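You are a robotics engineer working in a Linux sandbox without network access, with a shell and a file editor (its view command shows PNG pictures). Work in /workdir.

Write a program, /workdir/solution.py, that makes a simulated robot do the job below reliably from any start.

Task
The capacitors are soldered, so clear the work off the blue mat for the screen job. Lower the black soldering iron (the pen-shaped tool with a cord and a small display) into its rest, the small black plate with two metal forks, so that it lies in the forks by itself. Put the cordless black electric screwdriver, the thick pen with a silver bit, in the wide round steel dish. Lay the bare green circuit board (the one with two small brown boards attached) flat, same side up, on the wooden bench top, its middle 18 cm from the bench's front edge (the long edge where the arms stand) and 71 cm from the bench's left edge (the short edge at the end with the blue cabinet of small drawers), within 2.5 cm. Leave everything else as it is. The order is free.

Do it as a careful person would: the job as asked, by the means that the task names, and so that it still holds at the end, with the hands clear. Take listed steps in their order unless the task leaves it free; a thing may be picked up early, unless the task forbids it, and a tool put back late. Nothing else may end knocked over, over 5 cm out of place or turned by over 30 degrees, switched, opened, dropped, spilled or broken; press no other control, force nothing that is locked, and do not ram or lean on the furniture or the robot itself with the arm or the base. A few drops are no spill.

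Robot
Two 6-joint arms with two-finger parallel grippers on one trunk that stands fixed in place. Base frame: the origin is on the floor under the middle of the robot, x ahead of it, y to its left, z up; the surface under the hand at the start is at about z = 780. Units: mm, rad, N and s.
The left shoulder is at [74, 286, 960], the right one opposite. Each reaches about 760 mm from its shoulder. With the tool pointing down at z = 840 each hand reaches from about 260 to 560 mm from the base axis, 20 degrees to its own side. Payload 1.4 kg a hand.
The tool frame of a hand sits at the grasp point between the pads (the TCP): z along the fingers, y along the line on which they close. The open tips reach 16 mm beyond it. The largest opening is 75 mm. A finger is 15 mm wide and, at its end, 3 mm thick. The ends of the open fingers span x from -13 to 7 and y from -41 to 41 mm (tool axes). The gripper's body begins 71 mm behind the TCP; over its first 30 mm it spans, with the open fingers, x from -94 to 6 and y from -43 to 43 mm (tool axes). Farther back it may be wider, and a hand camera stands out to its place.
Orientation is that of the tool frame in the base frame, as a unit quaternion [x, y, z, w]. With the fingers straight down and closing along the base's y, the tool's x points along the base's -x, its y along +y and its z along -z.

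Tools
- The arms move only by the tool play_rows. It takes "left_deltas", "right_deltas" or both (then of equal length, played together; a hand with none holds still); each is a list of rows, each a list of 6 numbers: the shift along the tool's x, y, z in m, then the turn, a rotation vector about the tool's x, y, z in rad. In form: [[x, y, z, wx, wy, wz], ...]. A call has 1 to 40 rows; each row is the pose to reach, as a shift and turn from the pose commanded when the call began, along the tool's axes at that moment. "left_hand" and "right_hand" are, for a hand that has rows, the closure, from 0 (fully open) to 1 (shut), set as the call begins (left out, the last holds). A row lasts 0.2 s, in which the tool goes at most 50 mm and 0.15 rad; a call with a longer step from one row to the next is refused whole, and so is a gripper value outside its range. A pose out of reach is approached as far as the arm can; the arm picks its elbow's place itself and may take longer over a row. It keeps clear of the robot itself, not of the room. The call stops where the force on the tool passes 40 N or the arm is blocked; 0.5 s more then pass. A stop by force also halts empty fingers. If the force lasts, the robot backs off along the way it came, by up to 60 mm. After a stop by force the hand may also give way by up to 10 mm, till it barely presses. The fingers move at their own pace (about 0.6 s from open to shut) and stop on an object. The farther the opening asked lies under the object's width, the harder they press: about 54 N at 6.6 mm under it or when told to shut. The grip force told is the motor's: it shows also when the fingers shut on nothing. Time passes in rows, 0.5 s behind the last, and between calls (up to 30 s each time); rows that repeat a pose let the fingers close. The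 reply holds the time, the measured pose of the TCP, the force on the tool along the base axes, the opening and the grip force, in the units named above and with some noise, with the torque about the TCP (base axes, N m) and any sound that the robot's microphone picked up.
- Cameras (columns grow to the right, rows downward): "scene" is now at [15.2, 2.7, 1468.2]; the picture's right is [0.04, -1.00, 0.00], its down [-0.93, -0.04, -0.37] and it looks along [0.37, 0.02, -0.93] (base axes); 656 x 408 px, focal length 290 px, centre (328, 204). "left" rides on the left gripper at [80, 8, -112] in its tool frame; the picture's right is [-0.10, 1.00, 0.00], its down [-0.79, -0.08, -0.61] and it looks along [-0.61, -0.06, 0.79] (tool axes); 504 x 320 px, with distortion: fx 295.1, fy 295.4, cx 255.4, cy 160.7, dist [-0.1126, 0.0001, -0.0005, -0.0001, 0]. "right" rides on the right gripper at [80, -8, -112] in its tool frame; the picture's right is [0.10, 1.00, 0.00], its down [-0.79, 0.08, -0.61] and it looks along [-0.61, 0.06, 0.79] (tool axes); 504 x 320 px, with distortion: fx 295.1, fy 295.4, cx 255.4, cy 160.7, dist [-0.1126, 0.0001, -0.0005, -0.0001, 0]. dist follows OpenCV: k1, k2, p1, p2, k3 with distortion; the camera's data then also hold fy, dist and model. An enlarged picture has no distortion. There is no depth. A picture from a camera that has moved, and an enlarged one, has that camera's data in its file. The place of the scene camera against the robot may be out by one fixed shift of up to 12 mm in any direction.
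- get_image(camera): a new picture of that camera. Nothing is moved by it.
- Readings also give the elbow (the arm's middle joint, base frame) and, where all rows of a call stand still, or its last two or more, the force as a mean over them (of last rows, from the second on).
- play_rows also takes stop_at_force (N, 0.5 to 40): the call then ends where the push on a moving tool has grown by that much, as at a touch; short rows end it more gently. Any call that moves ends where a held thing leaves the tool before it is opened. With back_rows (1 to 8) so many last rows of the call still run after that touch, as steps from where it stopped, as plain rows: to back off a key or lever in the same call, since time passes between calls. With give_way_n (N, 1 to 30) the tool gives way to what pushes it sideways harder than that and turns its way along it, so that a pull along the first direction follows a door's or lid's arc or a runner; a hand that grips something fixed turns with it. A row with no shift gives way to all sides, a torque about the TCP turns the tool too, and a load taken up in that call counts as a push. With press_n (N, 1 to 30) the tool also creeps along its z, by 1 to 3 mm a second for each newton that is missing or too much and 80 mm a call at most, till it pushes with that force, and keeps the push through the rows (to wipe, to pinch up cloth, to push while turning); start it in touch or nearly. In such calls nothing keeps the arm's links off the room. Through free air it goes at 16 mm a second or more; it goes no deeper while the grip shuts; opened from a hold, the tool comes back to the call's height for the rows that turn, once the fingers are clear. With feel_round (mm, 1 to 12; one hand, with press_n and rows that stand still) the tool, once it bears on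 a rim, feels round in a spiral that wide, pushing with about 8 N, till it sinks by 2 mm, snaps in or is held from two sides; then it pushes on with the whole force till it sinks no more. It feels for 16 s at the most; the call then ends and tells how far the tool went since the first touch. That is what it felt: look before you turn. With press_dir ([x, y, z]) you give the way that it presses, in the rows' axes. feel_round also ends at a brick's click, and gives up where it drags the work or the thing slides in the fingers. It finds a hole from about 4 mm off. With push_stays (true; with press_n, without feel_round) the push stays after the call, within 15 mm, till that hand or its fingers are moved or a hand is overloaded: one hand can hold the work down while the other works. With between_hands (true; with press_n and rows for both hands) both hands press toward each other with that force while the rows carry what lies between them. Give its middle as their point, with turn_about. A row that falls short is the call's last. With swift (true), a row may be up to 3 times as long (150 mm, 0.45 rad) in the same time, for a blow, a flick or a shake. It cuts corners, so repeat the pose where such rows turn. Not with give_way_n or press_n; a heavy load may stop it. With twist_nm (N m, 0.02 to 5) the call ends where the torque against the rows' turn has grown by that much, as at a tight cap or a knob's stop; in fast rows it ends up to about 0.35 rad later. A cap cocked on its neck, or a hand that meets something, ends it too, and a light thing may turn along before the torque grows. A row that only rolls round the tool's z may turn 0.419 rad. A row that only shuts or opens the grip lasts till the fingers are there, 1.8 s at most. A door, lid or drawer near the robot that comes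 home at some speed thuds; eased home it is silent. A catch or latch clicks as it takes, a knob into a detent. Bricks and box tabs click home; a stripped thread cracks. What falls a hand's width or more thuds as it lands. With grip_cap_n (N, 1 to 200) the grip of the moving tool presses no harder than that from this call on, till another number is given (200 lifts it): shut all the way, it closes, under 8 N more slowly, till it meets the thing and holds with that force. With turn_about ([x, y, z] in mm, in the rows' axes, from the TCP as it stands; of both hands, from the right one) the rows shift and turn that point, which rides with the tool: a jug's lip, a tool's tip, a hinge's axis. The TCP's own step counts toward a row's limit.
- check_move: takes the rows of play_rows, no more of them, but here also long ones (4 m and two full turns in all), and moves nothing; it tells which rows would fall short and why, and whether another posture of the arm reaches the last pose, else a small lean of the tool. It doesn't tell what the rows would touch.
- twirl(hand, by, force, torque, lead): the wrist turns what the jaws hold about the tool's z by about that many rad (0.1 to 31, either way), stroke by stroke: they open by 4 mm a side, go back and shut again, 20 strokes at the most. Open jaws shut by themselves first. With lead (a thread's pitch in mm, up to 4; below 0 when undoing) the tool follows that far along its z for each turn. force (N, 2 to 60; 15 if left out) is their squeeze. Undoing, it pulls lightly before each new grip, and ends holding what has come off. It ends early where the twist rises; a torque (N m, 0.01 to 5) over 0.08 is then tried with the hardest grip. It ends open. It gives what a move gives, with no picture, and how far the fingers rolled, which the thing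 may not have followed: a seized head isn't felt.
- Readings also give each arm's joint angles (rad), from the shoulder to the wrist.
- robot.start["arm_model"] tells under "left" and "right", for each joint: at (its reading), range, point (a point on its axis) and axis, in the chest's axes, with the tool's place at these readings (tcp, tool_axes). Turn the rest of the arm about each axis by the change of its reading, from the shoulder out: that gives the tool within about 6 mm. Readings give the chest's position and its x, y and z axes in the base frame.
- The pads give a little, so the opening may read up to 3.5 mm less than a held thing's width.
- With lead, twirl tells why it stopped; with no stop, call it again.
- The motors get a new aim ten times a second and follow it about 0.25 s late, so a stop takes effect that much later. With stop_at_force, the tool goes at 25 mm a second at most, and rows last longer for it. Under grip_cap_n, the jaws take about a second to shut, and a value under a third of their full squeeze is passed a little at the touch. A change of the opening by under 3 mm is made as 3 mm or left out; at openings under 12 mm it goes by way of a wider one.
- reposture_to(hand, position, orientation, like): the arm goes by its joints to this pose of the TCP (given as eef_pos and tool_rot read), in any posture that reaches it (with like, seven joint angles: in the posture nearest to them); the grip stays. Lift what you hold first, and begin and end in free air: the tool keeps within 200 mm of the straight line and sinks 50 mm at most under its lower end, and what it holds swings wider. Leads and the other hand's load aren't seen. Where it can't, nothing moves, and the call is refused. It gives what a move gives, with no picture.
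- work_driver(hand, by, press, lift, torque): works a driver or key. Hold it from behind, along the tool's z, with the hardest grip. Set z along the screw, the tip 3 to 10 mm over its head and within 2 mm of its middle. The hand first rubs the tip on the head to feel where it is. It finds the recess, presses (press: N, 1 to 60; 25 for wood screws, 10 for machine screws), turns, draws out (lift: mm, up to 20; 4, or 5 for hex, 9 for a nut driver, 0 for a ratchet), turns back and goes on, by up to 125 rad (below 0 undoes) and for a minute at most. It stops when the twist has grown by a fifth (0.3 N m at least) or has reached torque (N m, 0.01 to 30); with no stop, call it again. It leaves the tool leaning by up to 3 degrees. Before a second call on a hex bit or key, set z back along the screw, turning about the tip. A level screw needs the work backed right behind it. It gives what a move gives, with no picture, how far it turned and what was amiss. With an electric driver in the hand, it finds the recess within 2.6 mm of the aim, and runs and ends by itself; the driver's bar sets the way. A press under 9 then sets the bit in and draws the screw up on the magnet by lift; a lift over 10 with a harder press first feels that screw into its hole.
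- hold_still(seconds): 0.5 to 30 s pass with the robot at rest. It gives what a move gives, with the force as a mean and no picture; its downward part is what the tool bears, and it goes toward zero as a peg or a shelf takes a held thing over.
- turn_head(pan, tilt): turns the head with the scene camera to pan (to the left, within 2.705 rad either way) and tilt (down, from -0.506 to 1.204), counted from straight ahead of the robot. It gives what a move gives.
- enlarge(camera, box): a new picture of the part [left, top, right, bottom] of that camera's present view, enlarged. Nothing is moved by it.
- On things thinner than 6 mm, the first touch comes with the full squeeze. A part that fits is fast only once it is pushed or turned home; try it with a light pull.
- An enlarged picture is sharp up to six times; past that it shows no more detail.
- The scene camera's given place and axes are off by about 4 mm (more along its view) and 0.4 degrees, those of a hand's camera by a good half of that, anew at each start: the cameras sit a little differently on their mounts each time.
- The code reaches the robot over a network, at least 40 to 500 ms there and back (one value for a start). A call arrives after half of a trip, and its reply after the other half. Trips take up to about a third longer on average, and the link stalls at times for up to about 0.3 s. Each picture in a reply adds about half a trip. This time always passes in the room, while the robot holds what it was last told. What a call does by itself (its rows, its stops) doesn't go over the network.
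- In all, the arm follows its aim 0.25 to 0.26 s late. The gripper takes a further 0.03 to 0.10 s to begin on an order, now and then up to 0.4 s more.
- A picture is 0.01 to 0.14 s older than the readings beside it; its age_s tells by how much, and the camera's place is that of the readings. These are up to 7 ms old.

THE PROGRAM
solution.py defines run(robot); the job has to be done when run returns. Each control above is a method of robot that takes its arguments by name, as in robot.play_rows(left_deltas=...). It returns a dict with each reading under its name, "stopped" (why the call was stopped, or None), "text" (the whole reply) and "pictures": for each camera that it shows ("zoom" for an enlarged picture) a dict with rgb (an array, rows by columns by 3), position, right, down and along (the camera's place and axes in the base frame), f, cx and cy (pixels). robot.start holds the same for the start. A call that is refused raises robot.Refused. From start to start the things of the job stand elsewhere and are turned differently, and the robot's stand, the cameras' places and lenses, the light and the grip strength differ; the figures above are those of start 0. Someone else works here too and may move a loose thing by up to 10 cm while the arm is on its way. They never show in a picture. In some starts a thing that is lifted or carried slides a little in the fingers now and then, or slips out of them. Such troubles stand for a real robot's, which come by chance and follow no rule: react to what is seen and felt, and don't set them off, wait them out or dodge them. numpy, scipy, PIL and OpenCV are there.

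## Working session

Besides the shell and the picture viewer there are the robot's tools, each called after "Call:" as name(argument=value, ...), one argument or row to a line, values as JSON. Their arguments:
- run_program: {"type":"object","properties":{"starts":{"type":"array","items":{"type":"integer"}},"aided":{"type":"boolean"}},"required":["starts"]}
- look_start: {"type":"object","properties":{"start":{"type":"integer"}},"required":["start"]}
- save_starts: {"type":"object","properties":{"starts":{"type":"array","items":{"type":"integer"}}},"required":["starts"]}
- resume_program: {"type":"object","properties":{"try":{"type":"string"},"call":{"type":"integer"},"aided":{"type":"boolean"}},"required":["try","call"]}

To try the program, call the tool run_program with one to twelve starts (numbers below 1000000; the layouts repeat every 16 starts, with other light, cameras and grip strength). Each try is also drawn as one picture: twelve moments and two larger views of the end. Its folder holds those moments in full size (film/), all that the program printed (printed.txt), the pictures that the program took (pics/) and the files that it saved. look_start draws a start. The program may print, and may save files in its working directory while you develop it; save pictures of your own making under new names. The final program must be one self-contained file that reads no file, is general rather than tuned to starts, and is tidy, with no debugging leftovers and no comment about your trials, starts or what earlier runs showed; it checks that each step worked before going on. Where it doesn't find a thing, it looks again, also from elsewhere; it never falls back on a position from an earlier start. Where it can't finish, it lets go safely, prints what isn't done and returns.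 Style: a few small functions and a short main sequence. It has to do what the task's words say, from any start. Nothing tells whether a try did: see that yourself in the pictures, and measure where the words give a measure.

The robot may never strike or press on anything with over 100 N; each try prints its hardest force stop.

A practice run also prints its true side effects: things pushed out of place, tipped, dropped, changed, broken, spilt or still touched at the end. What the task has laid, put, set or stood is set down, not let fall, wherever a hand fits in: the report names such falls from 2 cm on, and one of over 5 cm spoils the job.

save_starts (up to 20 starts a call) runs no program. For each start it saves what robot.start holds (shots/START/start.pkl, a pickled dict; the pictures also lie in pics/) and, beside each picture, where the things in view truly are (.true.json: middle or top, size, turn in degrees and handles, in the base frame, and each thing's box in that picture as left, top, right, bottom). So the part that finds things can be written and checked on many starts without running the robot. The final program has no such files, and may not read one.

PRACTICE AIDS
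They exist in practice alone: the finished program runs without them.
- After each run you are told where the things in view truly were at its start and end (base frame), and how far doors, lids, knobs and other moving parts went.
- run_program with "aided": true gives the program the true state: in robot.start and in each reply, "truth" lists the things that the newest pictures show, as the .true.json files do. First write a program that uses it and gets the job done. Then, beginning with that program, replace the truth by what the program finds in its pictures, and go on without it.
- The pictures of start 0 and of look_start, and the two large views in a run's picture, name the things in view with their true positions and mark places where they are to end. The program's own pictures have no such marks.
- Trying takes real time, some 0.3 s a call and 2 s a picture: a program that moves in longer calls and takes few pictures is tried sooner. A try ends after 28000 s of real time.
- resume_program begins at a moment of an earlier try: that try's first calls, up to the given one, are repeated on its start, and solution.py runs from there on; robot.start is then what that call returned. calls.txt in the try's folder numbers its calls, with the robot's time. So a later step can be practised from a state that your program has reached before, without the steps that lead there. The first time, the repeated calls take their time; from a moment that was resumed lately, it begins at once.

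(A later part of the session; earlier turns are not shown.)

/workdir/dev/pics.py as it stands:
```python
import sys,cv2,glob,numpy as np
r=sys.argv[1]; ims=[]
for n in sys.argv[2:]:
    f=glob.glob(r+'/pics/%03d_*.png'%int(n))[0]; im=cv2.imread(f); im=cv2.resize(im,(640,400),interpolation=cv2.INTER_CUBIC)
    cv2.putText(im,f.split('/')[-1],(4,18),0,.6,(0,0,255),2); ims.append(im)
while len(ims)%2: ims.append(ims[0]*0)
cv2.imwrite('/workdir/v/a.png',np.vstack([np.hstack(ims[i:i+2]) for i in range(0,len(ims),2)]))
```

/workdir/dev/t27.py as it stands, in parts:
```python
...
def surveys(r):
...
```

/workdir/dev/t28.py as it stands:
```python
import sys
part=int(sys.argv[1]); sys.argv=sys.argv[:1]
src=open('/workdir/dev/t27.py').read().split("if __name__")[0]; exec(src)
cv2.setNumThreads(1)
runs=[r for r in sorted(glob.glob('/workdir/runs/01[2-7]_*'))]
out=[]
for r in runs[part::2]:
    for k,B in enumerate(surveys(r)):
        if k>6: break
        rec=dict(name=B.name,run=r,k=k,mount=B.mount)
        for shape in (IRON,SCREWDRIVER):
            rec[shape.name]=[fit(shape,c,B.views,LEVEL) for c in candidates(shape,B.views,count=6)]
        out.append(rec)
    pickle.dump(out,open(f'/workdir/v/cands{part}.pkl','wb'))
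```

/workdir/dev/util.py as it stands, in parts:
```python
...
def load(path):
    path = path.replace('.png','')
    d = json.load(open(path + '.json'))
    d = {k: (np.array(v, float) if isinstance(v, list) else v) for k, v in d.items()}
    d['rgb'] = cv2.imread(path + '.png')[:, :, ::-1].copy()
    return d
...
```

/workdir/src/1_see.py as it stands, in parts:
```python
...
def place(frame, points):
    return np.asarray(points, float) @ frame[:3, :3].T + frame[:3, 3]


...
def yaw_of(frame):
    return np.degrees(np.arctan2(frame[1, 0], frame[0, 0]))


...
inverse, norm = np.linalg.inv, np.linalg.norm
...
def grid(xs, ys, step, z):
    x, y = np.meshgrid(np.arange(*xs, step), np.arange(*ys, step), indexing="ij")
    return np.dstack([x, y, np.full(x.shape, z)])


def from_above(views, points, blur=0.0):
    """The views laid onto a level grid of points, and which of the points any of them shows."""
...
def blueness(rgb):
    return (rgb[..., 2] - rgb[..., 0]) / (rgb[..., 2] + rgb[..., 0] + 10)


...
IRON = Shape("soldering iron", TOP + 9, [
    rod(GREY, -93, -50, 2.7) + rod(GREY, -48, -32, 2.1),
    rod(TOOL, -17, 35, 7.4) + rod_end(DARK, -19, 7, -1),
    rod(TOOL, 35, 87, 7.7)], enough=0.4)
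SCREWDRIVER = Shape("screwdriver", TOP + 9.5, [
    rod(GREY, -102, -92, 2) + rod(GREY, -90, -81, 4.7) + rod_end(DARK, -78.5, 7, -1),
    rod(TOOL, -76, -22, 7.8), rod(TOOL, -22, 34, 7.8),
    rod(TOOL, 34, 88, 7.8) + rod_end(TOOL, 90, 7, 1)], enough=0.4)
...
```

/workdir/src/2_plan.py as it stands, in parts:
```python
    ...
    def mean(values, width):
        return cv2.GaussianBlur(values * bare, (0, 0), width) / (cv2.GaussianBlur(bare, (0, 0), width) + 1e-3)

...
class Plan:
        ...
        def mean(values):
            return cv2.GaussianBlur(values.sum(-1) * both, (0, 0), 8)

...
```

View /workdir/v/b.png

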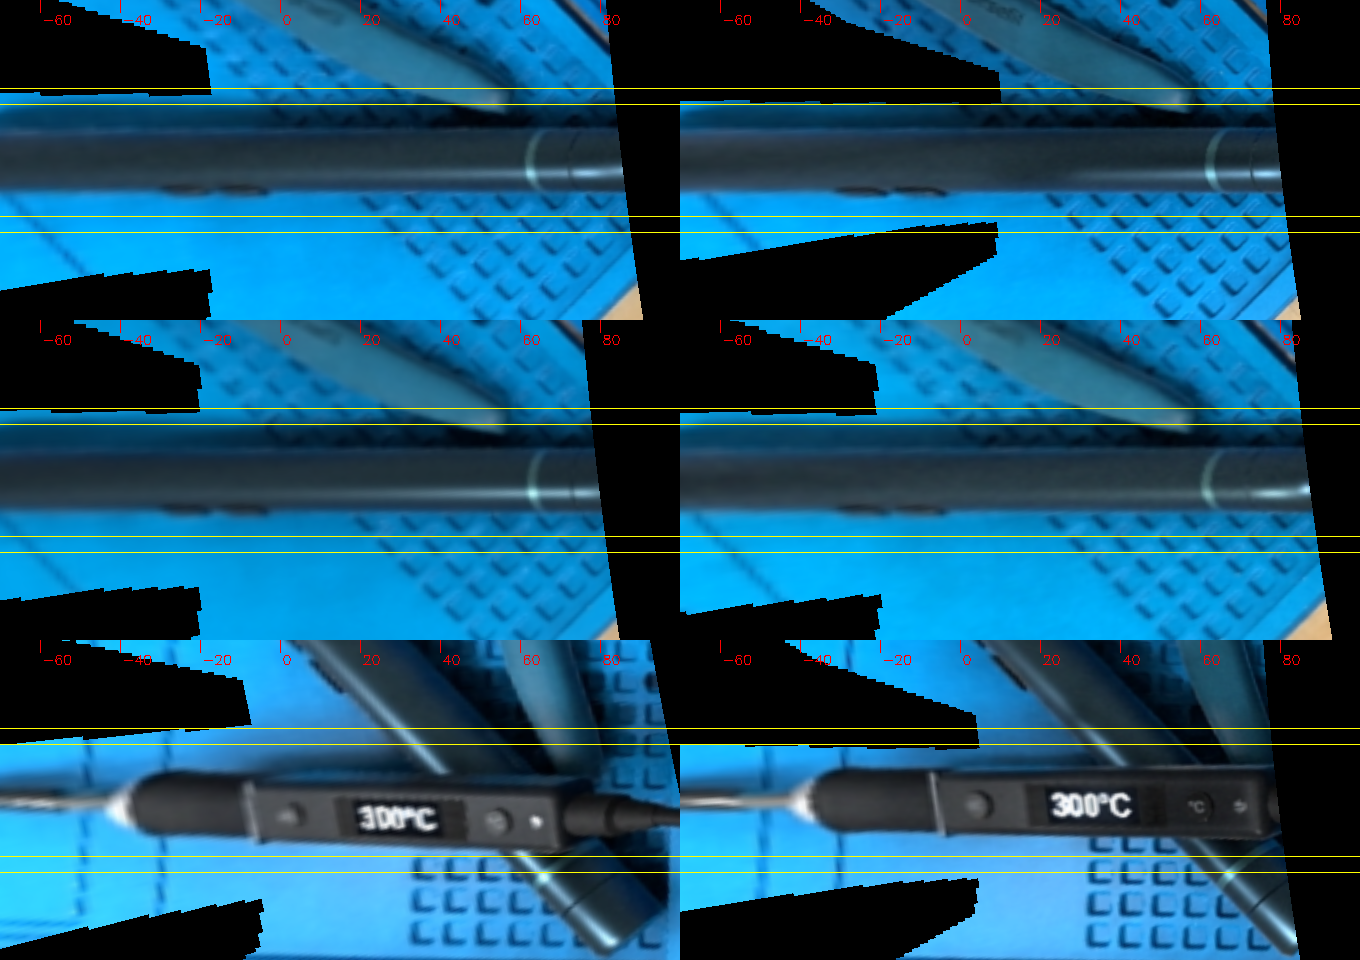

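View /workdir/v/a.png

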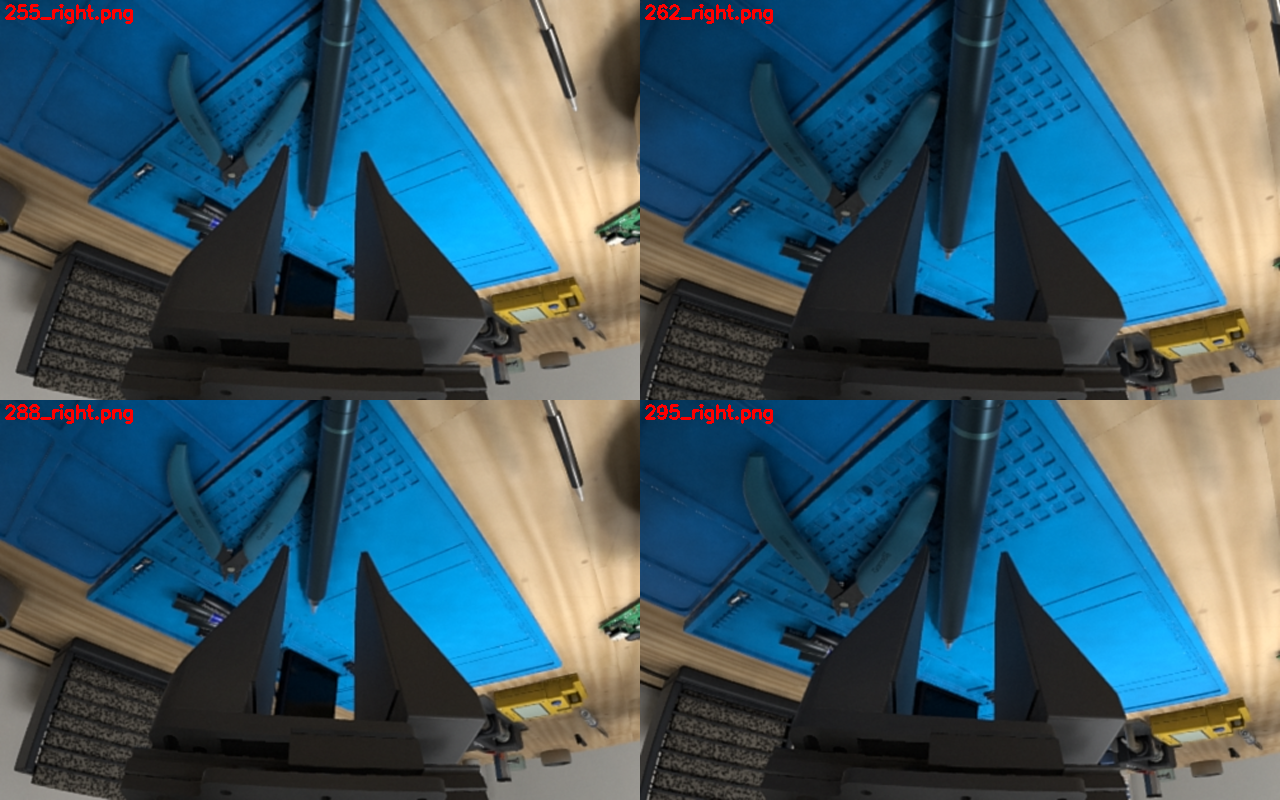

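```bash
cd /workdir && cat v/t28_0.txt v/t28_1.txt; ls -la v/cands*; for r in 017 018 019 020 021 022 023; do echo == $r; ls runs/${r}_start1011; head -c 700 runs/${r}_start1011/printed.txt; done; grep -h "choose" runs/01[456]*/log.txt | awk '{print $3,$4,$5,$6,$7}' | sort | uniq -c | sort -rn | head -30
```

```text
-rw-r--r-- 1 agent agent 46857 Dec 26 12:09 v/cands0.pkl
-rw-r--r-- 1 agent agent 46857 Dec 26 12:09 v/cands1.pkl
== 017
calls.txt
film
film.png
pics
printed.txt
solution.py
Could not lay the circuit board on the bench yet: the move was stopped (stopped in row 4 (left hand): the held thing left the tool; the commanded pose is now the measured one).
Could not put the screwdriver in the dish yet: the move was stopped (stopped in row 8 (right hand): the held thing left the tool; the commanded pose is now the measured one).
Could not lower the soldering iron into its rest yet: it did not come to rest at the height of its place.
Could not lower the soldering iron into its rest yet: it did not come to rest at the height of its place.
Could not lower the soldering iron into its rest yet: it did not come to rest at the height of its place.
Could not lower the soldering == 018
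calls.txt
film
film.png
pics
printed.txt
solution.py
{'time_s': 299.3, 'right_eef_pos': [371.7, -7.8, 858.9], 'right_tool_rot': [-0.388, 0.906, 0.075, 0.149], 'right_finger_gap': 0.0, 'right_wrist_force': [0.4, -0.6, -0.3], 'stopped': 'stopped in row 8 (right hand): the held thing left the tool; the commanded pose is now the measured one'}
[('soldering iron', [409.0, -129.0, 811.0], -89.0, 14), ('electric screwdriver', [407.0, -10.0, 788.0], -128.0, 159), ('steel parts dish', [249.0, -39.0, 801.0], -88.0, 0), ('soldering iron rest', [400.0, -170.0, 802.0], -103.0, 0)]
[('soldering iron', [409.0, -129.0, 811.0], -89.0, 14), ('electric screwdriver', [407.0, -10.0, 788.0], -128.0, 159), ('steel parts dish', [249.0, -39.0, 801.0], -88.0, 0), ('sol== 019
calls.txt
film
film.png
pics
printed.txt
solution.py
{'time_s': 296.2, 'right_eef_pos': [527.7, -84.0, 853.3], 'right_tool_rot': [-0.388, 0.906, 0.078, 0.152], 'right_finger_gap': 15.0, 'right_wrist_force': [3.2, 0.3, -2.5], 'stopped': None}
[('soldering iron', [407.0, -135.0, 812.0], -101.0, 0), ('electric screwdriver', [535.0, -75.0, 843.0], -135.0, 9), ('steel parts dish', [323.0, -4.0, 801.0], -89.0, 0), ('soldering iron rest', [400.0, -170.0, 802.0], -103.0, 0)]
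[('soldering iron', [407.0, -135.0, 812.0], -101.0, 0), ('electric screwdriver', [535.0, -75.0, 843.0], -135.0, 9), ('steel parts dish', [323.0, -4.0, 801.0], -89.0, 0), ('soldering iron rest', [400.0, -170.0, 802.0], -103.0, 0)]
== 020
calls.txt
film
film.png
pics
printed.txt
solution.py
297.6 [497.6, -67.5, 858.1] 15.0 [6.6, 2.1, -0.1] None
    {'soldering iron': ([407.0, -135.0, 812.0], -101.0, 0), 'electric screwdriv': ([505.0, -58.0, 848.0], -136.0, 9), 'steel parts dish': ([323.0, -4.0, 801.0], -89.0, 0)}
300.0 [466.7, -50.9, 859.4] 15.0 [7.3, 3.9, -0.6] None
    {'soldering iron': ([407.0, -135.0, 812.0], -101.0, 0), 'electric screwdriv': ([474.0, -42.0, 849.0], -135.0, 9), 'steel parts dish': ([323.0, -4.0, 801.0], -89.0, 0)}
302.9 [437.2, -36.1, 860.8] 0.0 [-0.9, -0.7, -0.2] stopped in row 3 (right hand): the held thing left the tool; the commanded pose is now the measured one
    {'soldering iron': ([409.0, -134.0, 812.0], -92.0, 14), 'electric screwdriv': ([427.0, == 021
calls.txt
film
film.png
pics
printed.txt
solution.py
[543.9, -84.1, 799.9]
296.6 [522.6, -84.4, 853.5] 15.5 13.6 None []
    {'soldering iron': ([407.0, -135.0, 812.0], -101.0, 0), 'electric screwdriv': ([530.0, -76.0, 843.0], -136.0, 10), 'steel parts dish': ([323.0, -4.0, 801.0], -89.0, 0)}
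300.9 [339.3, 4.4, 866.1] 0.0 6.6 stopped in row 11 (right hand): the held thing left the tool; the commanded pose is now the measured one []
    {'soldering iron': ([408.0, -136.0, 814.0], -94.0, 17), 'electric screwdriv': ([404.0, -12.0, 788.0], -134.0, 177), 'steel parts dish': ([249.0, -39.0, 801.0], -89.0, 0)}
== 022
calls.txt
film
film.png
pics
printed.txt
solution.py
[543.9, -84.1, 799.9]
293.3 [524.1, -83.8, 880.9] 27.8 0.0 None []
    {'soldering iron': ([407.0, -135.0, 812.0], -101.0, 0), 'electric screwdriv': ([552.0, -74.0, 790.0], -135.0, 0), 'steel parts dish': ([323.0, -4.0, 801.0], -89.0, 0)}
297.5 [336.5, 7.9, 892.0] 27.8 0.0 None []
    {'soldering iron': ([407.0, -135.0, 812.0], -101.0, 0), 'electric screwdriv': ([552.0, -74.0, 790.0], -135.0, 0), 'steel parts dish': ([323.0, -4.0, 801.0], -89.0, 0)}
== 023
calls.txt
film
film.png
pics
printed.txt
solution.py
[527.7, -84.0, 853.3]
297.8 [519.2, -81.9, 879.1] 15.0 34.7 None []
    {'soldering iron': ([407.0, -135.0, 812.0], -101.0, 0), 'electric screwdriv': ([527.0, -73.0, 869.0], -135.0, 9), 'steel parts dish': ([323.0, -4.0, 801.0], -89.0, 0)}
301.3 [374.9, -53.5, 889.6] 0.0 32.6 stopped in row 6 (right hand): the held thing left the tool; the commanded pose is now the measured one []
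    {'soldering iron': ([409.0, -136.0, 812.0], -94.0, 14), 'electric screwdriv': ([411.0, -28.0, 790.0], -144.0, 127), 'steel parts dish': ([323.0, -4.0, 801.0], -89.0, 0)}
     18 right 0.36 180 19 0
     15 right 0.36 180 22 0
     14 right 0.36 180 10 0
     13 left 0.36 0 22 0
     12 right 0.36 180 25 0
     11 right 0.36 180 16 0
     11 right 0.36 180 10 -8
     10 left 0.36 0 25 0
      7 left 0.36 0 10 0
      6 left 0.36 0 19 0
      5 right 0.36 180 40 0
      5 right 0.36 180 28 0
      5 right 0.36 180 13 0
      5 left 0.36 0 13 0
      4 right 0.36 0 34 0
      3 right 0.36 180 37 0
      3 right 0.36 0 37 0
      3 right 0.36 0 31 0
      2 right 0.36 180 28 -8
      2 right 0.36 180 16 -8
      2 right 0.36 0 40 0
      2 left 0.36 0 16 0
      1 right 0.36 180 43 0
      1 right 0.36 180 34 0
      1 right 0.36 180 25 -8
      1 right 0.36 180 22 -8
      1 right 0.36 180 19 -8
      1 right 0.36 180 13 -8
      1 right 0.36 180 13 -16
```

```bash
cd /workdir && grep -H "TROUBLE" runs/01[2-6]*/log.txt | sed 's/log.txt//; s/(stopped in row.*held thing left the tool.*/ [slip]/' | awk '{$2=""; print}' | sed 's/: *[0-9]* */ /' | sort | uniq -c | cut -c1-150; cat runs/017_*/printed.txt | sed 's/(stopped in row.*held thing left the tool.*/ [slip]/' | sort | uniq -c
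```

```text
      1 runs/012_start10/ TROUBLE the move was stopped [slip]
      7 runs/012_start10/ the fingers met something on their way down
      1 runs/012_start10/ the move was stopped [slip]
      1 runs/012_start13/ TROUBLE the move was stopped [slip]
      3 runs/012_start13/ the fingers met something on their way down
      1 runs/012_start13/ the move was stopped [slip]
      4 runs/012_start2/ TROUBLE it is not where it was seen
      3 runs/012_start2/ it is not where it was seen
      7 runs/012_start5/ the fingers met something on their way down
      1 runs/012_start6/ the fingers met something on their way down
      7 runs/012_start8/ the fingers met something on their way down
      1 runs/014_start7/ TROUBLE it is not where it was seen
      1 runs/014_start7/ TROUBLE the move was stopped [slip]
      6 runs/014_start7/ no hand reaches it
      5 runs/014_start7/ the iron's rest has been moved
      3 runs/014_start9/ the move was stopped [slip]
      2 runs/015_start28/ it is not where it was seen
      1 runs/015_start32/ TROUBLE the move was stopped [slip]
      3 runs/015_start32/ it is not in the dish
      4 runs/015_start33/ it is not in the dish
      3 runs/015_start35/ it is not in the dish
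      1 runs/015_start7/ TROUBLE the move was stopped [slip]
      2 runs/015_start7/ it is not in the dish
      1 runs/016_start43/ TROUBLE the move was stopped [slip]
      2 runs/016_start43/ it is not where it was seen
      1 runs/016_start43/ the move was stopped [slip]
      2 runs/016_start45/ TROUBLE the move was stopped [slip]
      1 runs/016_start45/ the move was stopped [slip]
      1 Could not lay the circuit board on the bench yet: the move was stopped  [slip]
      4 Could not lower the soldering iron into its rest yet: it did not come to rest at the height of its place.
      2 Could not lower the soldering iron into its rest yet: the iron's rest was not found.
      2 Could not lower the soldering iron into its rest yet: the move was stopped  [slip]
     17 Could not put the screwdriver in the dish yet: no hand reaches it.
      7 Could not put the screwdriver in the dish yet: the fingers met something on their way down.
      4 Could not put the screwdriver in the dish yet: the move was stopped  [slip]
      1 Not done: lower the soldering iron into its rest.
      3 Not done: put the screwdriver in the dish.
```

```bash
cd /workdir && sleep 420; ls -la v/cands*; pgrep -f t28.py
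```

```text
-rw-r--r-- 1 agent agent 254339 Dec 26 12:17 v/cands0.pkl
-rw-r--r-- 1 agent agent 234283 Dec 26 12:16 v/cands1.pkl
6937
6939
```

```bash
cd /workdir && ls runs/017_start1011/pics | grep png | tr '\n' ' '; cat runs/017_start1011/printed.txt | cut -c1-130; python3 dev/pics.py runs/017_start1011 116 205 207 169 2>&1 | tail -1
```

```text
000_left.png 000_right.png 000_scene.png 004_right.png 008_left.png 010_scene.png 011_zoom.png 012_zoom.png 013_zoom.png 014_zoom.png 017_scene.png 018_zoom.png 026_left.png 033_left.png 058_scene.png 059_zoom.png 060_zoom.png 061_zoom.png 062_zoom.png 070_left.png 077_left.png 092_left.png 111_scene.png 112_zoom.png 113_zoom.png 114_zoom.png 115_zoom.png 123_right.png 130_right.png 143_right.png 161_scene.png 162_zoom.png 163_zoom.png 164_zoom.png 165_zoom.png 172_right.png 178_right.png 203_scene.png 204_zoom.png 205_zoom.png 206_zoom.png 207_zoom.png 214_right.png 220_right.png 236_right.png 261_scene.png 262_zoom.png 263_zoom.png 264_zoom.png 265_zoom.png 271_right.png 278_right.png 295_right.png 318_scene.png 319_zoom.png 320_zoom.png 321_zoom.png 322_zoom.png 328_right.png 335_right.png 349_right.png 374_scene.png 375_zoom.png 376_zoom.png 377_zoom.png 378_zoom.png 384_right.png 390_right.png 416_scene.png 417_zoom.png 418_zoom.png 419_zoom.png 420_zoom.png 426_right.png 432_right.png 449_right.png 477_scene.png 478_zoom.png 479_zoom.png 480_zoom.png 481_zoom.png 487_right.png 493_right.png 509_right.png 523_scene.png 524_zoom.png 525_zoom.png 526_zoom.png 527_zoom.png 531_right.png 537_left.png 544_right.png 550_left.png 554_scene.png 555_zoom.png 556_zoom.png 557_zoom.png 558_zoom.png 562_right.png 568_left.png 574_right.png 581_left.png 585_scene.png 586_zoom.png 587_zoom.png 588_zoom.png 589_zoom.png 591_scene.png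 592_zoom.png 593_zoom.png 594_zoom.png 595_zoom.png 597_scene.png 598_zoom.png 599_zoom.png 600_zoom.png 601_zoom.png 603_scene.png 604_zoom.png 605_zoom.png 606_zoom.png 607_zoom.png 609_scene.png 610_zoom.png 611_zoom.png 612_zoom.png 613_zoom.png 615_scene.png 616_zoom.png 617_zoom.png 618_zoom.png 619_zoom.png 621_scene.png 622_zoom.png 623_zoom.png 624_zoom.png 625_zoom.png 627_scene.png 628_zoom.png 629_zoom.png 630_zoom.png 631_zoom.png 633_scene.png 634_zoom.png 635_zoom.png 636_zoom.png 637_zoom.png Could not lay the circuit board on the bench yet: the move was stopped (stopped in row 4 (left hand): the held thing left the tool
Could not put the screwdriver in the dish yet: the move was stopped (stopped in row 8 (right hand): the held thing left the tool; 
Could not lower the soldering iron into its rest yet: it did not come to rest at the height of its place.
Could not lower the soldering iron into its rest yet: it did not come to rest at the height of its place.
Could not lower the soldering iron into its rest yet: it did not come to rest at the height of its place.
Could not lower the soldering iron into its rest yet: the move was stopped (stopped in row 5 (right hand): the held thing left the
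Could not lower the soldering iron into its rest yet: it did not come to rest at the height of its place.
Could not lower the soldering iron into its rest yet: the iron's rest was not found.
Could not lower the soldering iron into its rest yet: the iron's rest was not found.
Could not put the screwdriver in the dish yet: no hand reaches it.
Could not put the screwdriver in the dish yet: no hand reaches it.
Could not put the screwdriver in the dish yet: no hand reaches it.
Could not put the screwdriver in the dish yet: no hand reaches it.
Could not put the screwdriver in the dish yet: no hand reaches it.
Could not put the screwdriver in the dish yet: no hand reaches it.
Could not put the screwdriver in the dish yet: no hand reaches it.
Could not put the screwdriver in the dish yet: no hand reaches it.
Not done: lower the soldering iron into its rest.
Not done: put the screwdriver in the dish.
IndexError: list index out of range
```

```bash
cd /workdir && python3 dev/pics.py runs/017_start1011 113 163 205 143
```

```text
(no output)
```

View /workdir/v/a.png

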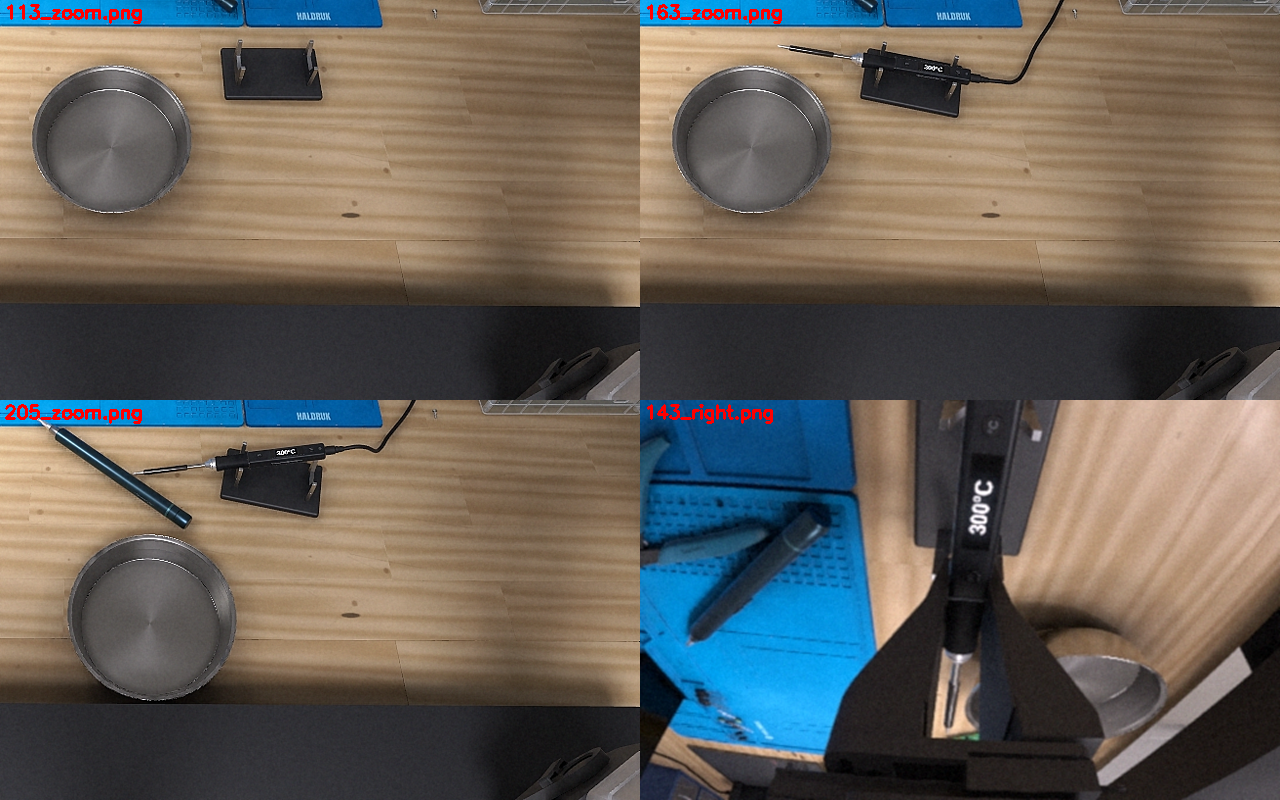

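```bash
cd /workdir && for f in runs/01[3-6]*/log.txt; do echo -n "$f "; grep -o "'soldering iron rest': ([^)]*)" $f | sed "s/'soldering iron rest': //; s/\.0//g" | tr '\n' ' '; echo; done | cut -c1-200; sed -n 140,162p runs/017_start1011/calls.txt | cut -c1-160
```

```text
runs/013_start10/log.txt ([410, -170, 802], -90, 0) 
runs/013_start13/log.txt ([410, -220, 802], -90, 0) 
runs/013_start2/log.txt ([410, -170, 802], -90, 0) 
runs/013_start4/log.txt ([410, -170, 802], -90, 0) 
runs/013_start5/log.txt ([410, -120, 802], -90, 0) 
runs/013_start8/log.txt ([410, -120, 802], -90, 0) 
runs/014_start11/log.txt ([410, -120, 802], -90, 0) 
runs/014_start12/log.txt ([410, -170, 802], -90, 0) 
runs/014_start14/log.txt ([410, -170, 802], -90, 0) 
runs/014_start15/log.txt ([410, -220, 802], -90, 0) 
runs/014_start16/log.txt ([410, -220, 802], -90, 0) 
runs/014_start17/log.txt ([410, -170, 802], -90, 0) 
runs/014_start22/log.txt ([460, -220, 802], -90, 0) 
runs/014_start3/log.txt ([410, -170, 802], -90, 0) 
runs/014_start7/log.txt ([410, -120, 802], -90, 0) 
runs/014_start9/log.txt ([410, -170, 802], -90, 0) 
runs/015_start28/log.txt ([410, -170, 802], -90, 0) 
runs/015_start32/log.txt ([410, -220, 802], -90, 0) 
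runs/015_start33/log.txt ([410, -170, 802], -90, 0) ([410, -169, 802], -90, 0) 
runs/015_start35/log.txt ([410, -170, 802], -90, 0) 
runs/015_start38/log.txt ([460, -220, 802], -90, 0) 
runs/015_start7/log.txt ([410, -120, 802], -90, 0) 
runs/016_start41/log.txt ([410, -170, 802], -90, 0) 
runs/016_start42/log.txt ([410, -170, 802], -90, 0) 
runs/016_start43/log.txt ([410, -120, 802], -90, 0) 
runs/016_start44/log.txt ([410, -170, 802], -90, 0) 
runs/016_start45/log.txt ([410, -220, 802], -90, 0) 
runs/016_start46/log.txt ([410, -170, 802], -90, 0) 
140 262.1 s play_rows
141 266.2 s play_rows
142 267.6 s play_rows
143 267.9 s get_image
144 269.6 s check_move
145 270.0 s check_move
146 271.8 s play_rows
147 273.5 s play_rows
148 275.1 s play_rows
149 275.5 s get_image
150 277.7 s play_rows
151 279.3 s play_rows
152 280.8 s play_rows
153 282.3 s play_rows
154 283.7 s play_rows
155 285.2 s play_rows
156 286.6 s play_rows
157 287.8 s play_rows
158 289.5 s play_rows
159 292.3 s play_rows
160 294.1 s play_rows
161 296.2 s play_rows
162 299.3 s play_rows
```

```bash
cd /workdir && while pgrep -f t28.py >/dev/null; do sleep 10; done; cat v/t28_*.txt; cat > dev/t31.py <<'EOF'
exec(open('/workdir/dev/t27.py').read().split("if __name__")[0])
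recs={r['name']:r for p in (0,1) for r in pickle.load(open(f'/workdir/v/cands{p}.pkl','rb'))}
out=[]
for r in sorted({x['run'] for x in recs.values()}):
    for k,B in enumerate(surveys(r)):
        if B.name not in recs: break
        for shape,(x0,x1) in ((IRON,(-15,85)),(SCREWDRIVER,(-74,86))):
            for f,s in recs[B.name][shape.name]:
                pts=place(f,grid((x0,x1),(-3,3.1),2.0,0.0)); rgb,seen=from_above(B.views,pts,0.7)
                out.append((B.name,shape.name,f,s,rgb[seen]))
pickle.dump(out,open('/workdir/v/bodies.pkl','wb'))
print(len(out))
EOF
timeout 550 python3 dev/t31.py
```

```text
4410
```

```bash
cd /workdir && cat > dev/t32.py <<'EOF'
exec(open('/workdir/dev/off.py').read())
import collections
D=pickle.load(open('/workdir/v/bodies.pkl','rb'))
G=collections.defaultdict(list)
RANGE={'soldering iron':(-0.1,0.13),'screwdriver':(0.15,0.42)}
for n,sh,f,s,rgb in D:
    if len(rgb)==0: continue
    h=blueness(rgb); lo,hi=RANGE[sh]
    fr=((h>lo)&(h<hi)).mean()
    G[n,sh].append((s,fr,np.median(h),np.median(rgb.max(-1)),f))
for sh in RANGE:
    print('=====',sh)
    rows=[]
    for (n,s_),L in G.items():
        if s_!=sh: continue
        L=sorted(L,key=lambda e:-e[0]*min(1,e[1]/0.6))
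        b=L[0]; 
        other=[e for e in L if norm(e[4][:2,3]-b[4][:2,3])>45 or abs((yaw_of(e[4])-yaw_of(b[4])+180)%360-180)>20]
        o=other[0] if other else b
        rows.append((n,b,o))
    print(len(rows))
    fmt=lambda e:'(%d,%d,%d) s%.2f fr%.2f h%.2f v%d'%(*e[4][:2,3],yaw_of(e[4]),*e[:4])
    sc=lambda e:e[0]*min(1,e[1]/0.6)
    print('fraction of winners',np.percentile([b[1] for n,b,o in rows],[0,2,5,10,50,90]))
    for n,b,o in sorted(rows,key=lambda r:sc(r[1])-sc(r[2]))[:22]: print(n,fmt(b),'|',fmt(o))
EOF
python3 dev/t32.py
```

```text
===== soldering iron
245
fraction of winners [0.02 0.1  0.12 0.17 1.   1.  ]
014_start12:129 (783,126,7) s0.47 fr0.10 h0.42 v20 | (845,134,-170) s0.50 fr0.09 h0.54 v20
013_start4:132 (574,-62,-134) s0.79 fr0.12 h0.21 v114 | (839,124,5) s0.38 fr0.23 h0.04 v20
014_start11:190 (787,175,10) s0.48 fr0.09 h0.59 v24 | (160,-412,177) s0.06 fr0.95 h-0.01 v27
013_start2:197 (161,468,-177) s0.08 fr1.00 h0.02 v53 | (788,124,7) s0.47 fr0.09 h0.58 v22
016_start45:251 (797,78,3) s0.47 fr0.17 h0.37 v18 | (847,83,1) s0.28 fr0.27 h-0.10 v21
014_start15:191 (774,240,89) s0.33 fr0.70 h0.01 v98 | (176,-344,-92) s0.32 fr1.00 h-0.01 v30
014_start12:190 (795,128,6) s0.41 fr0.13 h0.34 v20 | (845,134,-170) s0.50 fr0.10 h0.55 v20
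017_start1013:246 (791,96,8) s0.46 fr0.12 h0.28 v22 | (800,181,10) s0.45 fr0.10 h0.37 v24
013_start5:131 (799,86,7) s0.50 fr0.10 h0.32 v20 | (157,-394,178) s0.08 fr1.00 h-0.03 v25
016_start43:159 (499,19,-84) s0.90 fr1.00 h0.03 v57 | (507,-50,95) s0.89 fr1.00 h0.03 v56
016_start46:271 (171,-390,-92) s0.33 fr1.00 h0.01 v41 | (171,379,92) s0.32 fr1.00 h0.02 v49
013_start8:134 (839,111,9) s0.37 fr0.21 h0.07 v24 | (847,199,8) s0.28 fr0.26 h-0.13 v25
016_start44:270 (829,124,5) s0.37 fr0.28 h0.21 v20 | (847,38,5) s0.41 fr0.23 h0.20 v20
013_start5:186 (798,86,7) s0.50 fr0.10 h0.33 v20 | (157,-395,178) s0.07 fr1.00 h-0.03 v25
016_start46:187 (171,-390,-92) s0.31 fr1.00 h0.01 v40 | (171,369,92) s0.30 fr1.00 h0.01 v43
012_start5:206 (802,86,7) s0.48 fr0.10 h0.31 v20 | (789,166,9) s0.45 fr0.08 h0.59 v23
012_start5:277 (805,86,7) s0.48 fr0.10 h0.30 v20 | (789,166,9) s0.44 fr0.09 h0.58 v22
015_start7:229 (765,347,90) s0.39 fr0.70 h0.03 v91 | (172,-346,-92) s0.37 fr1.00 h-0.01 v28
017_start1008:182 (839,-12,1) s0.58 fr0.23 h0.18 v17 | (841,76,1) s0.63 fr0.20 h0.16 v19
015_start7:238 (766,347,90) s0.39 fr0.70 h0.03 v91 | (172,-342,-92) s0.37 fr1.00 h-0.01 v28
014_start3:180 (862,46,-177) s0.53 fr0.17 h0.34 v20 | (851,134,-170) s0.55 fr0.15 h0.44 v19
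015_start7:285 (765,347,90) s0.39 fr0.70 h0.03 v91 | (172,-336,-92) s0.37 fr1.00 h-0.01 v28
===== screwdriver
245
fraction of winners [0.04 0.07 0.09 0.11 0.84 1.  ]
015_start38:247 (832,60,-175) s0.51 fr0.05 h0.70 v28 | (830,-13,177) s0.51 fr0.05 h0.69 v26
015_start38:191 (841,475,179) s0.16 fr0.16 h0.04 v64 | (832,60,-175) s0.51 fr0.05 h0.70 v28
015_start38:290 (832,60,-175) s0.52 fr0.05 h0.70 v27 | (830,-13,178) s0.51 fr0.05 h0.70 v26
013_start4:191 (827,40,2) s0.32 fr0.14 h0.49 v21 | (786,39,-178) s0.45 fr0.10 h0.61 v22
017_start1014:182 (825,58,4) s0.40 fr0.11 h0.61 v23 | (825,-16,-1) s0.40 fr0.11 h0.60 v22
015_start38:200 (832,60,-175) s0.51 fr0.05 h0.70 v27 | (841,475,179) s0.16 fr0.17 h0.04 v64
016_start46:230 (815,40,-177) s0.40 fr0.09 h0.64 v31 | (823,41,2) s0.27 fr0.12 h0.54 v31
013_start13:190 (775,-16,-1) s0.40 fr0.10 h0.60 v21 | (787,-16,177) s0.36 fr0.11 h0.60 v21
016_start46:311 (815,40,-177) s0.40 fr0.09 h0.65 v30 | (821,40,2) s0.28 fr0.12 h0.57 v30
016_start46:271 (815,40,-177) s0.40 fr0.09 h0.67 v30 | (816,120,-171) s0.40 fr0.08 h0.69 v34
014_start16:193 (822,74,-174) s0.44 fr0.08 h0.65 v25 | (821,-4,178) s0.41 fr0.08 h0.61 v22
015_start35:188 (809,48,-177) s0.41 fr0.11 h0.58 v21 | (815,48,2) s0.29 fr0.15 h0.53 v21
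015_start35:285 (815,48,2) s0.32 fr0.12 h0.53 v21 | (763,120,9) s0.40 fr0.09 h0.65 v24
016_start46:187 (815,40,-177) s0.40 fr0.09 h0.65 v30 | (826,41,2) s0.27 fr0.13 h0.54 v30
015_start28:283 (831,49,-177) s0.45 fr0.07 h0.70 v29 | (785,47,-177) s0.51 fr0.06 h0.72 v29
016_start42:230 (772,53,-177) s0.45 fr0.17 h0.60 v21 | (795,54,3) s0.35 fr0.22 h0.55 v21
014_start22:188 (817,53,-176) s0.51 fr0.04 h0.68 v25 | (806,53,3) s0.41 fr0.05 h0.68 v25
017_start1010:180 (818,45,-177) s0.40 fr0.10 h0.62 v22 | (847,46,2) s0.26 fr0.15 h0.24 v22
016_start41:271 (790,45,-178) s0.45 fr0.09 h0.66 v24 | (837,47,-177) s0.46 fr0.08 h0.63 v23
015_start28:195 (831,49,-177) s0.45 fr0.07 h0.70 v29 | (785,47,-177) s0.51 fr0.05 h0.71 v30
015_start28:204 (785,47,-177) s0.51 fr0.06 h0.71 v30 | (773,46,2) s0.41 fr0.06 h0.71 v30
016_start41:312 (790,45,-178) s0.49 fr0.09 h0.67 v24 | (837,47,-177) s0.46 fr0.09 h0.62 v23
```

```bash
cd /workdir && cat > dev/t33.py <<'EOF'
exec(open('/workdir/dev/t27.py').read().split("if __name__")[0])
recs={r['name']:r for p in (0,1) for r in pickle.load(open(f'/workdir/v/cands{p}.pkl','rb'))}
bod={(n,sh,round(s,5),round(f[0,3],3)):rgb for n,sh,f,s,rgb in pickle.load(open('/workdir/v/bodies.pkl','rb'))}
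out=[]
for r in sorted({x['run'] for x in recs.values()}):
    for k,B in enumerate(surveys(r)):
        if B.name not in recs: break
        for shape in (IRON,SCREWDRIVER):
            for f,s in recs[B.name][shape.name]:
                if s<0.35: continue
                pts=place(f,grid((-120,130),(-12,12.1),1.0,0.0)); rgb,seen=from_above(B.views,pts,0.0)
                out.append((B.name,shape.name,f,s,rgb.clip(0,255).astype(np.uint8),seen))
pickle.dump(out,open('/workdir/v/strips.pkl','wb'))
print(len(out))
EOF
timeout 570 python3 dev/t33.py
cat > dev/t34.py <<'EOF'
exec(open('/workdir/dev/off.py').read())
D=pickle.load(open('/workdir/v/strips.pkl','rb'))
L=[]
for n,sh,f,s,rgb,seen in D:
    if sh!='soldering iron' or s<0.45: continue
    h=blueness(rgb[105:205,9:16].astype(float)); fr=((h>-0.1)&(h<0.13)).mean()
    if fr>0.5:
        c=rgb[120-44:120-22,11:14].max(-1); b=np.median(rgb[105:205,9:16].max(-1))
        L.append((np.median(c)/b,np.median(c),b,n,s,f,rgb))
L.sort(key=lambda e:e[0]); print(len(L))
print([ '%.1f%s'%(e[0],'F' if yaw_of(e[5])>0 else '') for e in L])
pick=L[::max(1,len(L)//36)][:40]
ims=[]
for e in pick:
    im=cv2.resize(e[6].transpose(1,0,2)[:,:,::-1],None,fx=2.6,fy=2,interpolation=cv2.INTER_CUBIC).copy(); cv2.putText(im,'%s %.2f r%.1f'%(e[3][4:],e[4],e[0]),(2,11),0,.4,(0,0,255),1); ims.append(im)
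if len(ims)%2: ims.append(ims[0]*0)
h=len(ims)//2
cv2.imwrite('/workdir/v/a.png',np.hstack([np.vstack(ims[:h]),np.vstack(ims[h:])]))
EOF
python3 dev/t34.py
```

```text
3216
217
['0.0F', '0.0F', '0.6F', '0.7F', '0.7F', '0.7F', '0.7F', '0.7F', '0.8F', '0.8F', '0.8F', '0.8F', '0.8F', '0.8F', '0.8F', '0.8F', '0.8F', '0.8F', '0.8F', '0.8F', '0.8F', '0.8F', '0.8F', '0.8F', '0.9F', '0.9F', '0.9F', '1.0F', '1.0F', '1.0F', '1.1F', '1.1F', '1.1F', '1.1F', '1.1F', '1.1F', '1.6F', '1.6F', '1.6F', '1.6F', '1.6F', '1.7F', '1.7F', '1.8F', '1.8F', '1.8F', '1.9F', '1.9F', '1.9F', '1.9', '2.4F', '2.4', '2.4', '2.6', '2.6', '2.6', '2.6', '2.7', '2.7', '2.7', '2.7', '2.7', '2.7', '2.8', '2.8', '2.8', '3.0', '3.1', '3.2', '3.2', '3.2', '3.2', '3.3', '3.3', '3.3', '3.4', '3.4', '3.4', '3.7', '3.7', '3.7', '3.7', '3.7', '3.7', '3.7', '3.8', '3.8', '3.8', '3.8', '3.8', '3.8', '3.8', '3.9', '3.9', '3.9', '3.9', '3.9', '3.9', '3.9', '3.9', '3.9', '3.9', '3.9', '3.9', '3.9', '3.9', '3.9', '3.9', '3.9', '3.9', '3.9', '3.9', '4.0', '4.0', '4.0', '4.0', '4.0', '4.0', '4.0', '4.0', '4.0', '4.0', '4.0', '4.0', '4.0', '4.0', '4.0', '4.0', '4.0', '4.0', '4.0', '4.0', '4.0', '4.0', '4.0', '4.0', '4.0', '4.0', '4.0', '4.0', '4.1', '4.1', '4.1', '4.1', '4.1', '4.1', '4.1', '4.1', '4.1', '4.1', '4.1', '4.1', '4.1', '4.1', '4.1', '4.2', '4.2', '4.2', '4.2', '4.2', '4.2', '4.2', '4.2', '4.2', '4.2', '4.2', '4.3', '4.3', '4.3', '4.3', '4.3', '4.3', '4.3', '4.3', '4.4', '4.4', '4.4', '4.4', '4.4', '4.4', '4.4', '4.4', '4.4', '4.5', '4.5', '4.5', '4.5', '4.5', '4.5', '4.5', '4.5', '4.5', '4.5', '4.5', '4.6', '4.6', '4.6', '4.6', '4.6', '4.6', '4.6', '4.6', '4.7', '7.0F', 'infF', 'infF', 'infF', 'infF', 'infF', 'infF', 'infF', 'infF', 'inf', 'inf', 'inf', 'infF', 'infF']/workdir/dev/t34.py:9: RuntimeWarning: divide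 by zero encountered in scalar divide
  L.append((np.median(c)/b,np.median(c),b,n,s,f,rgb))
```

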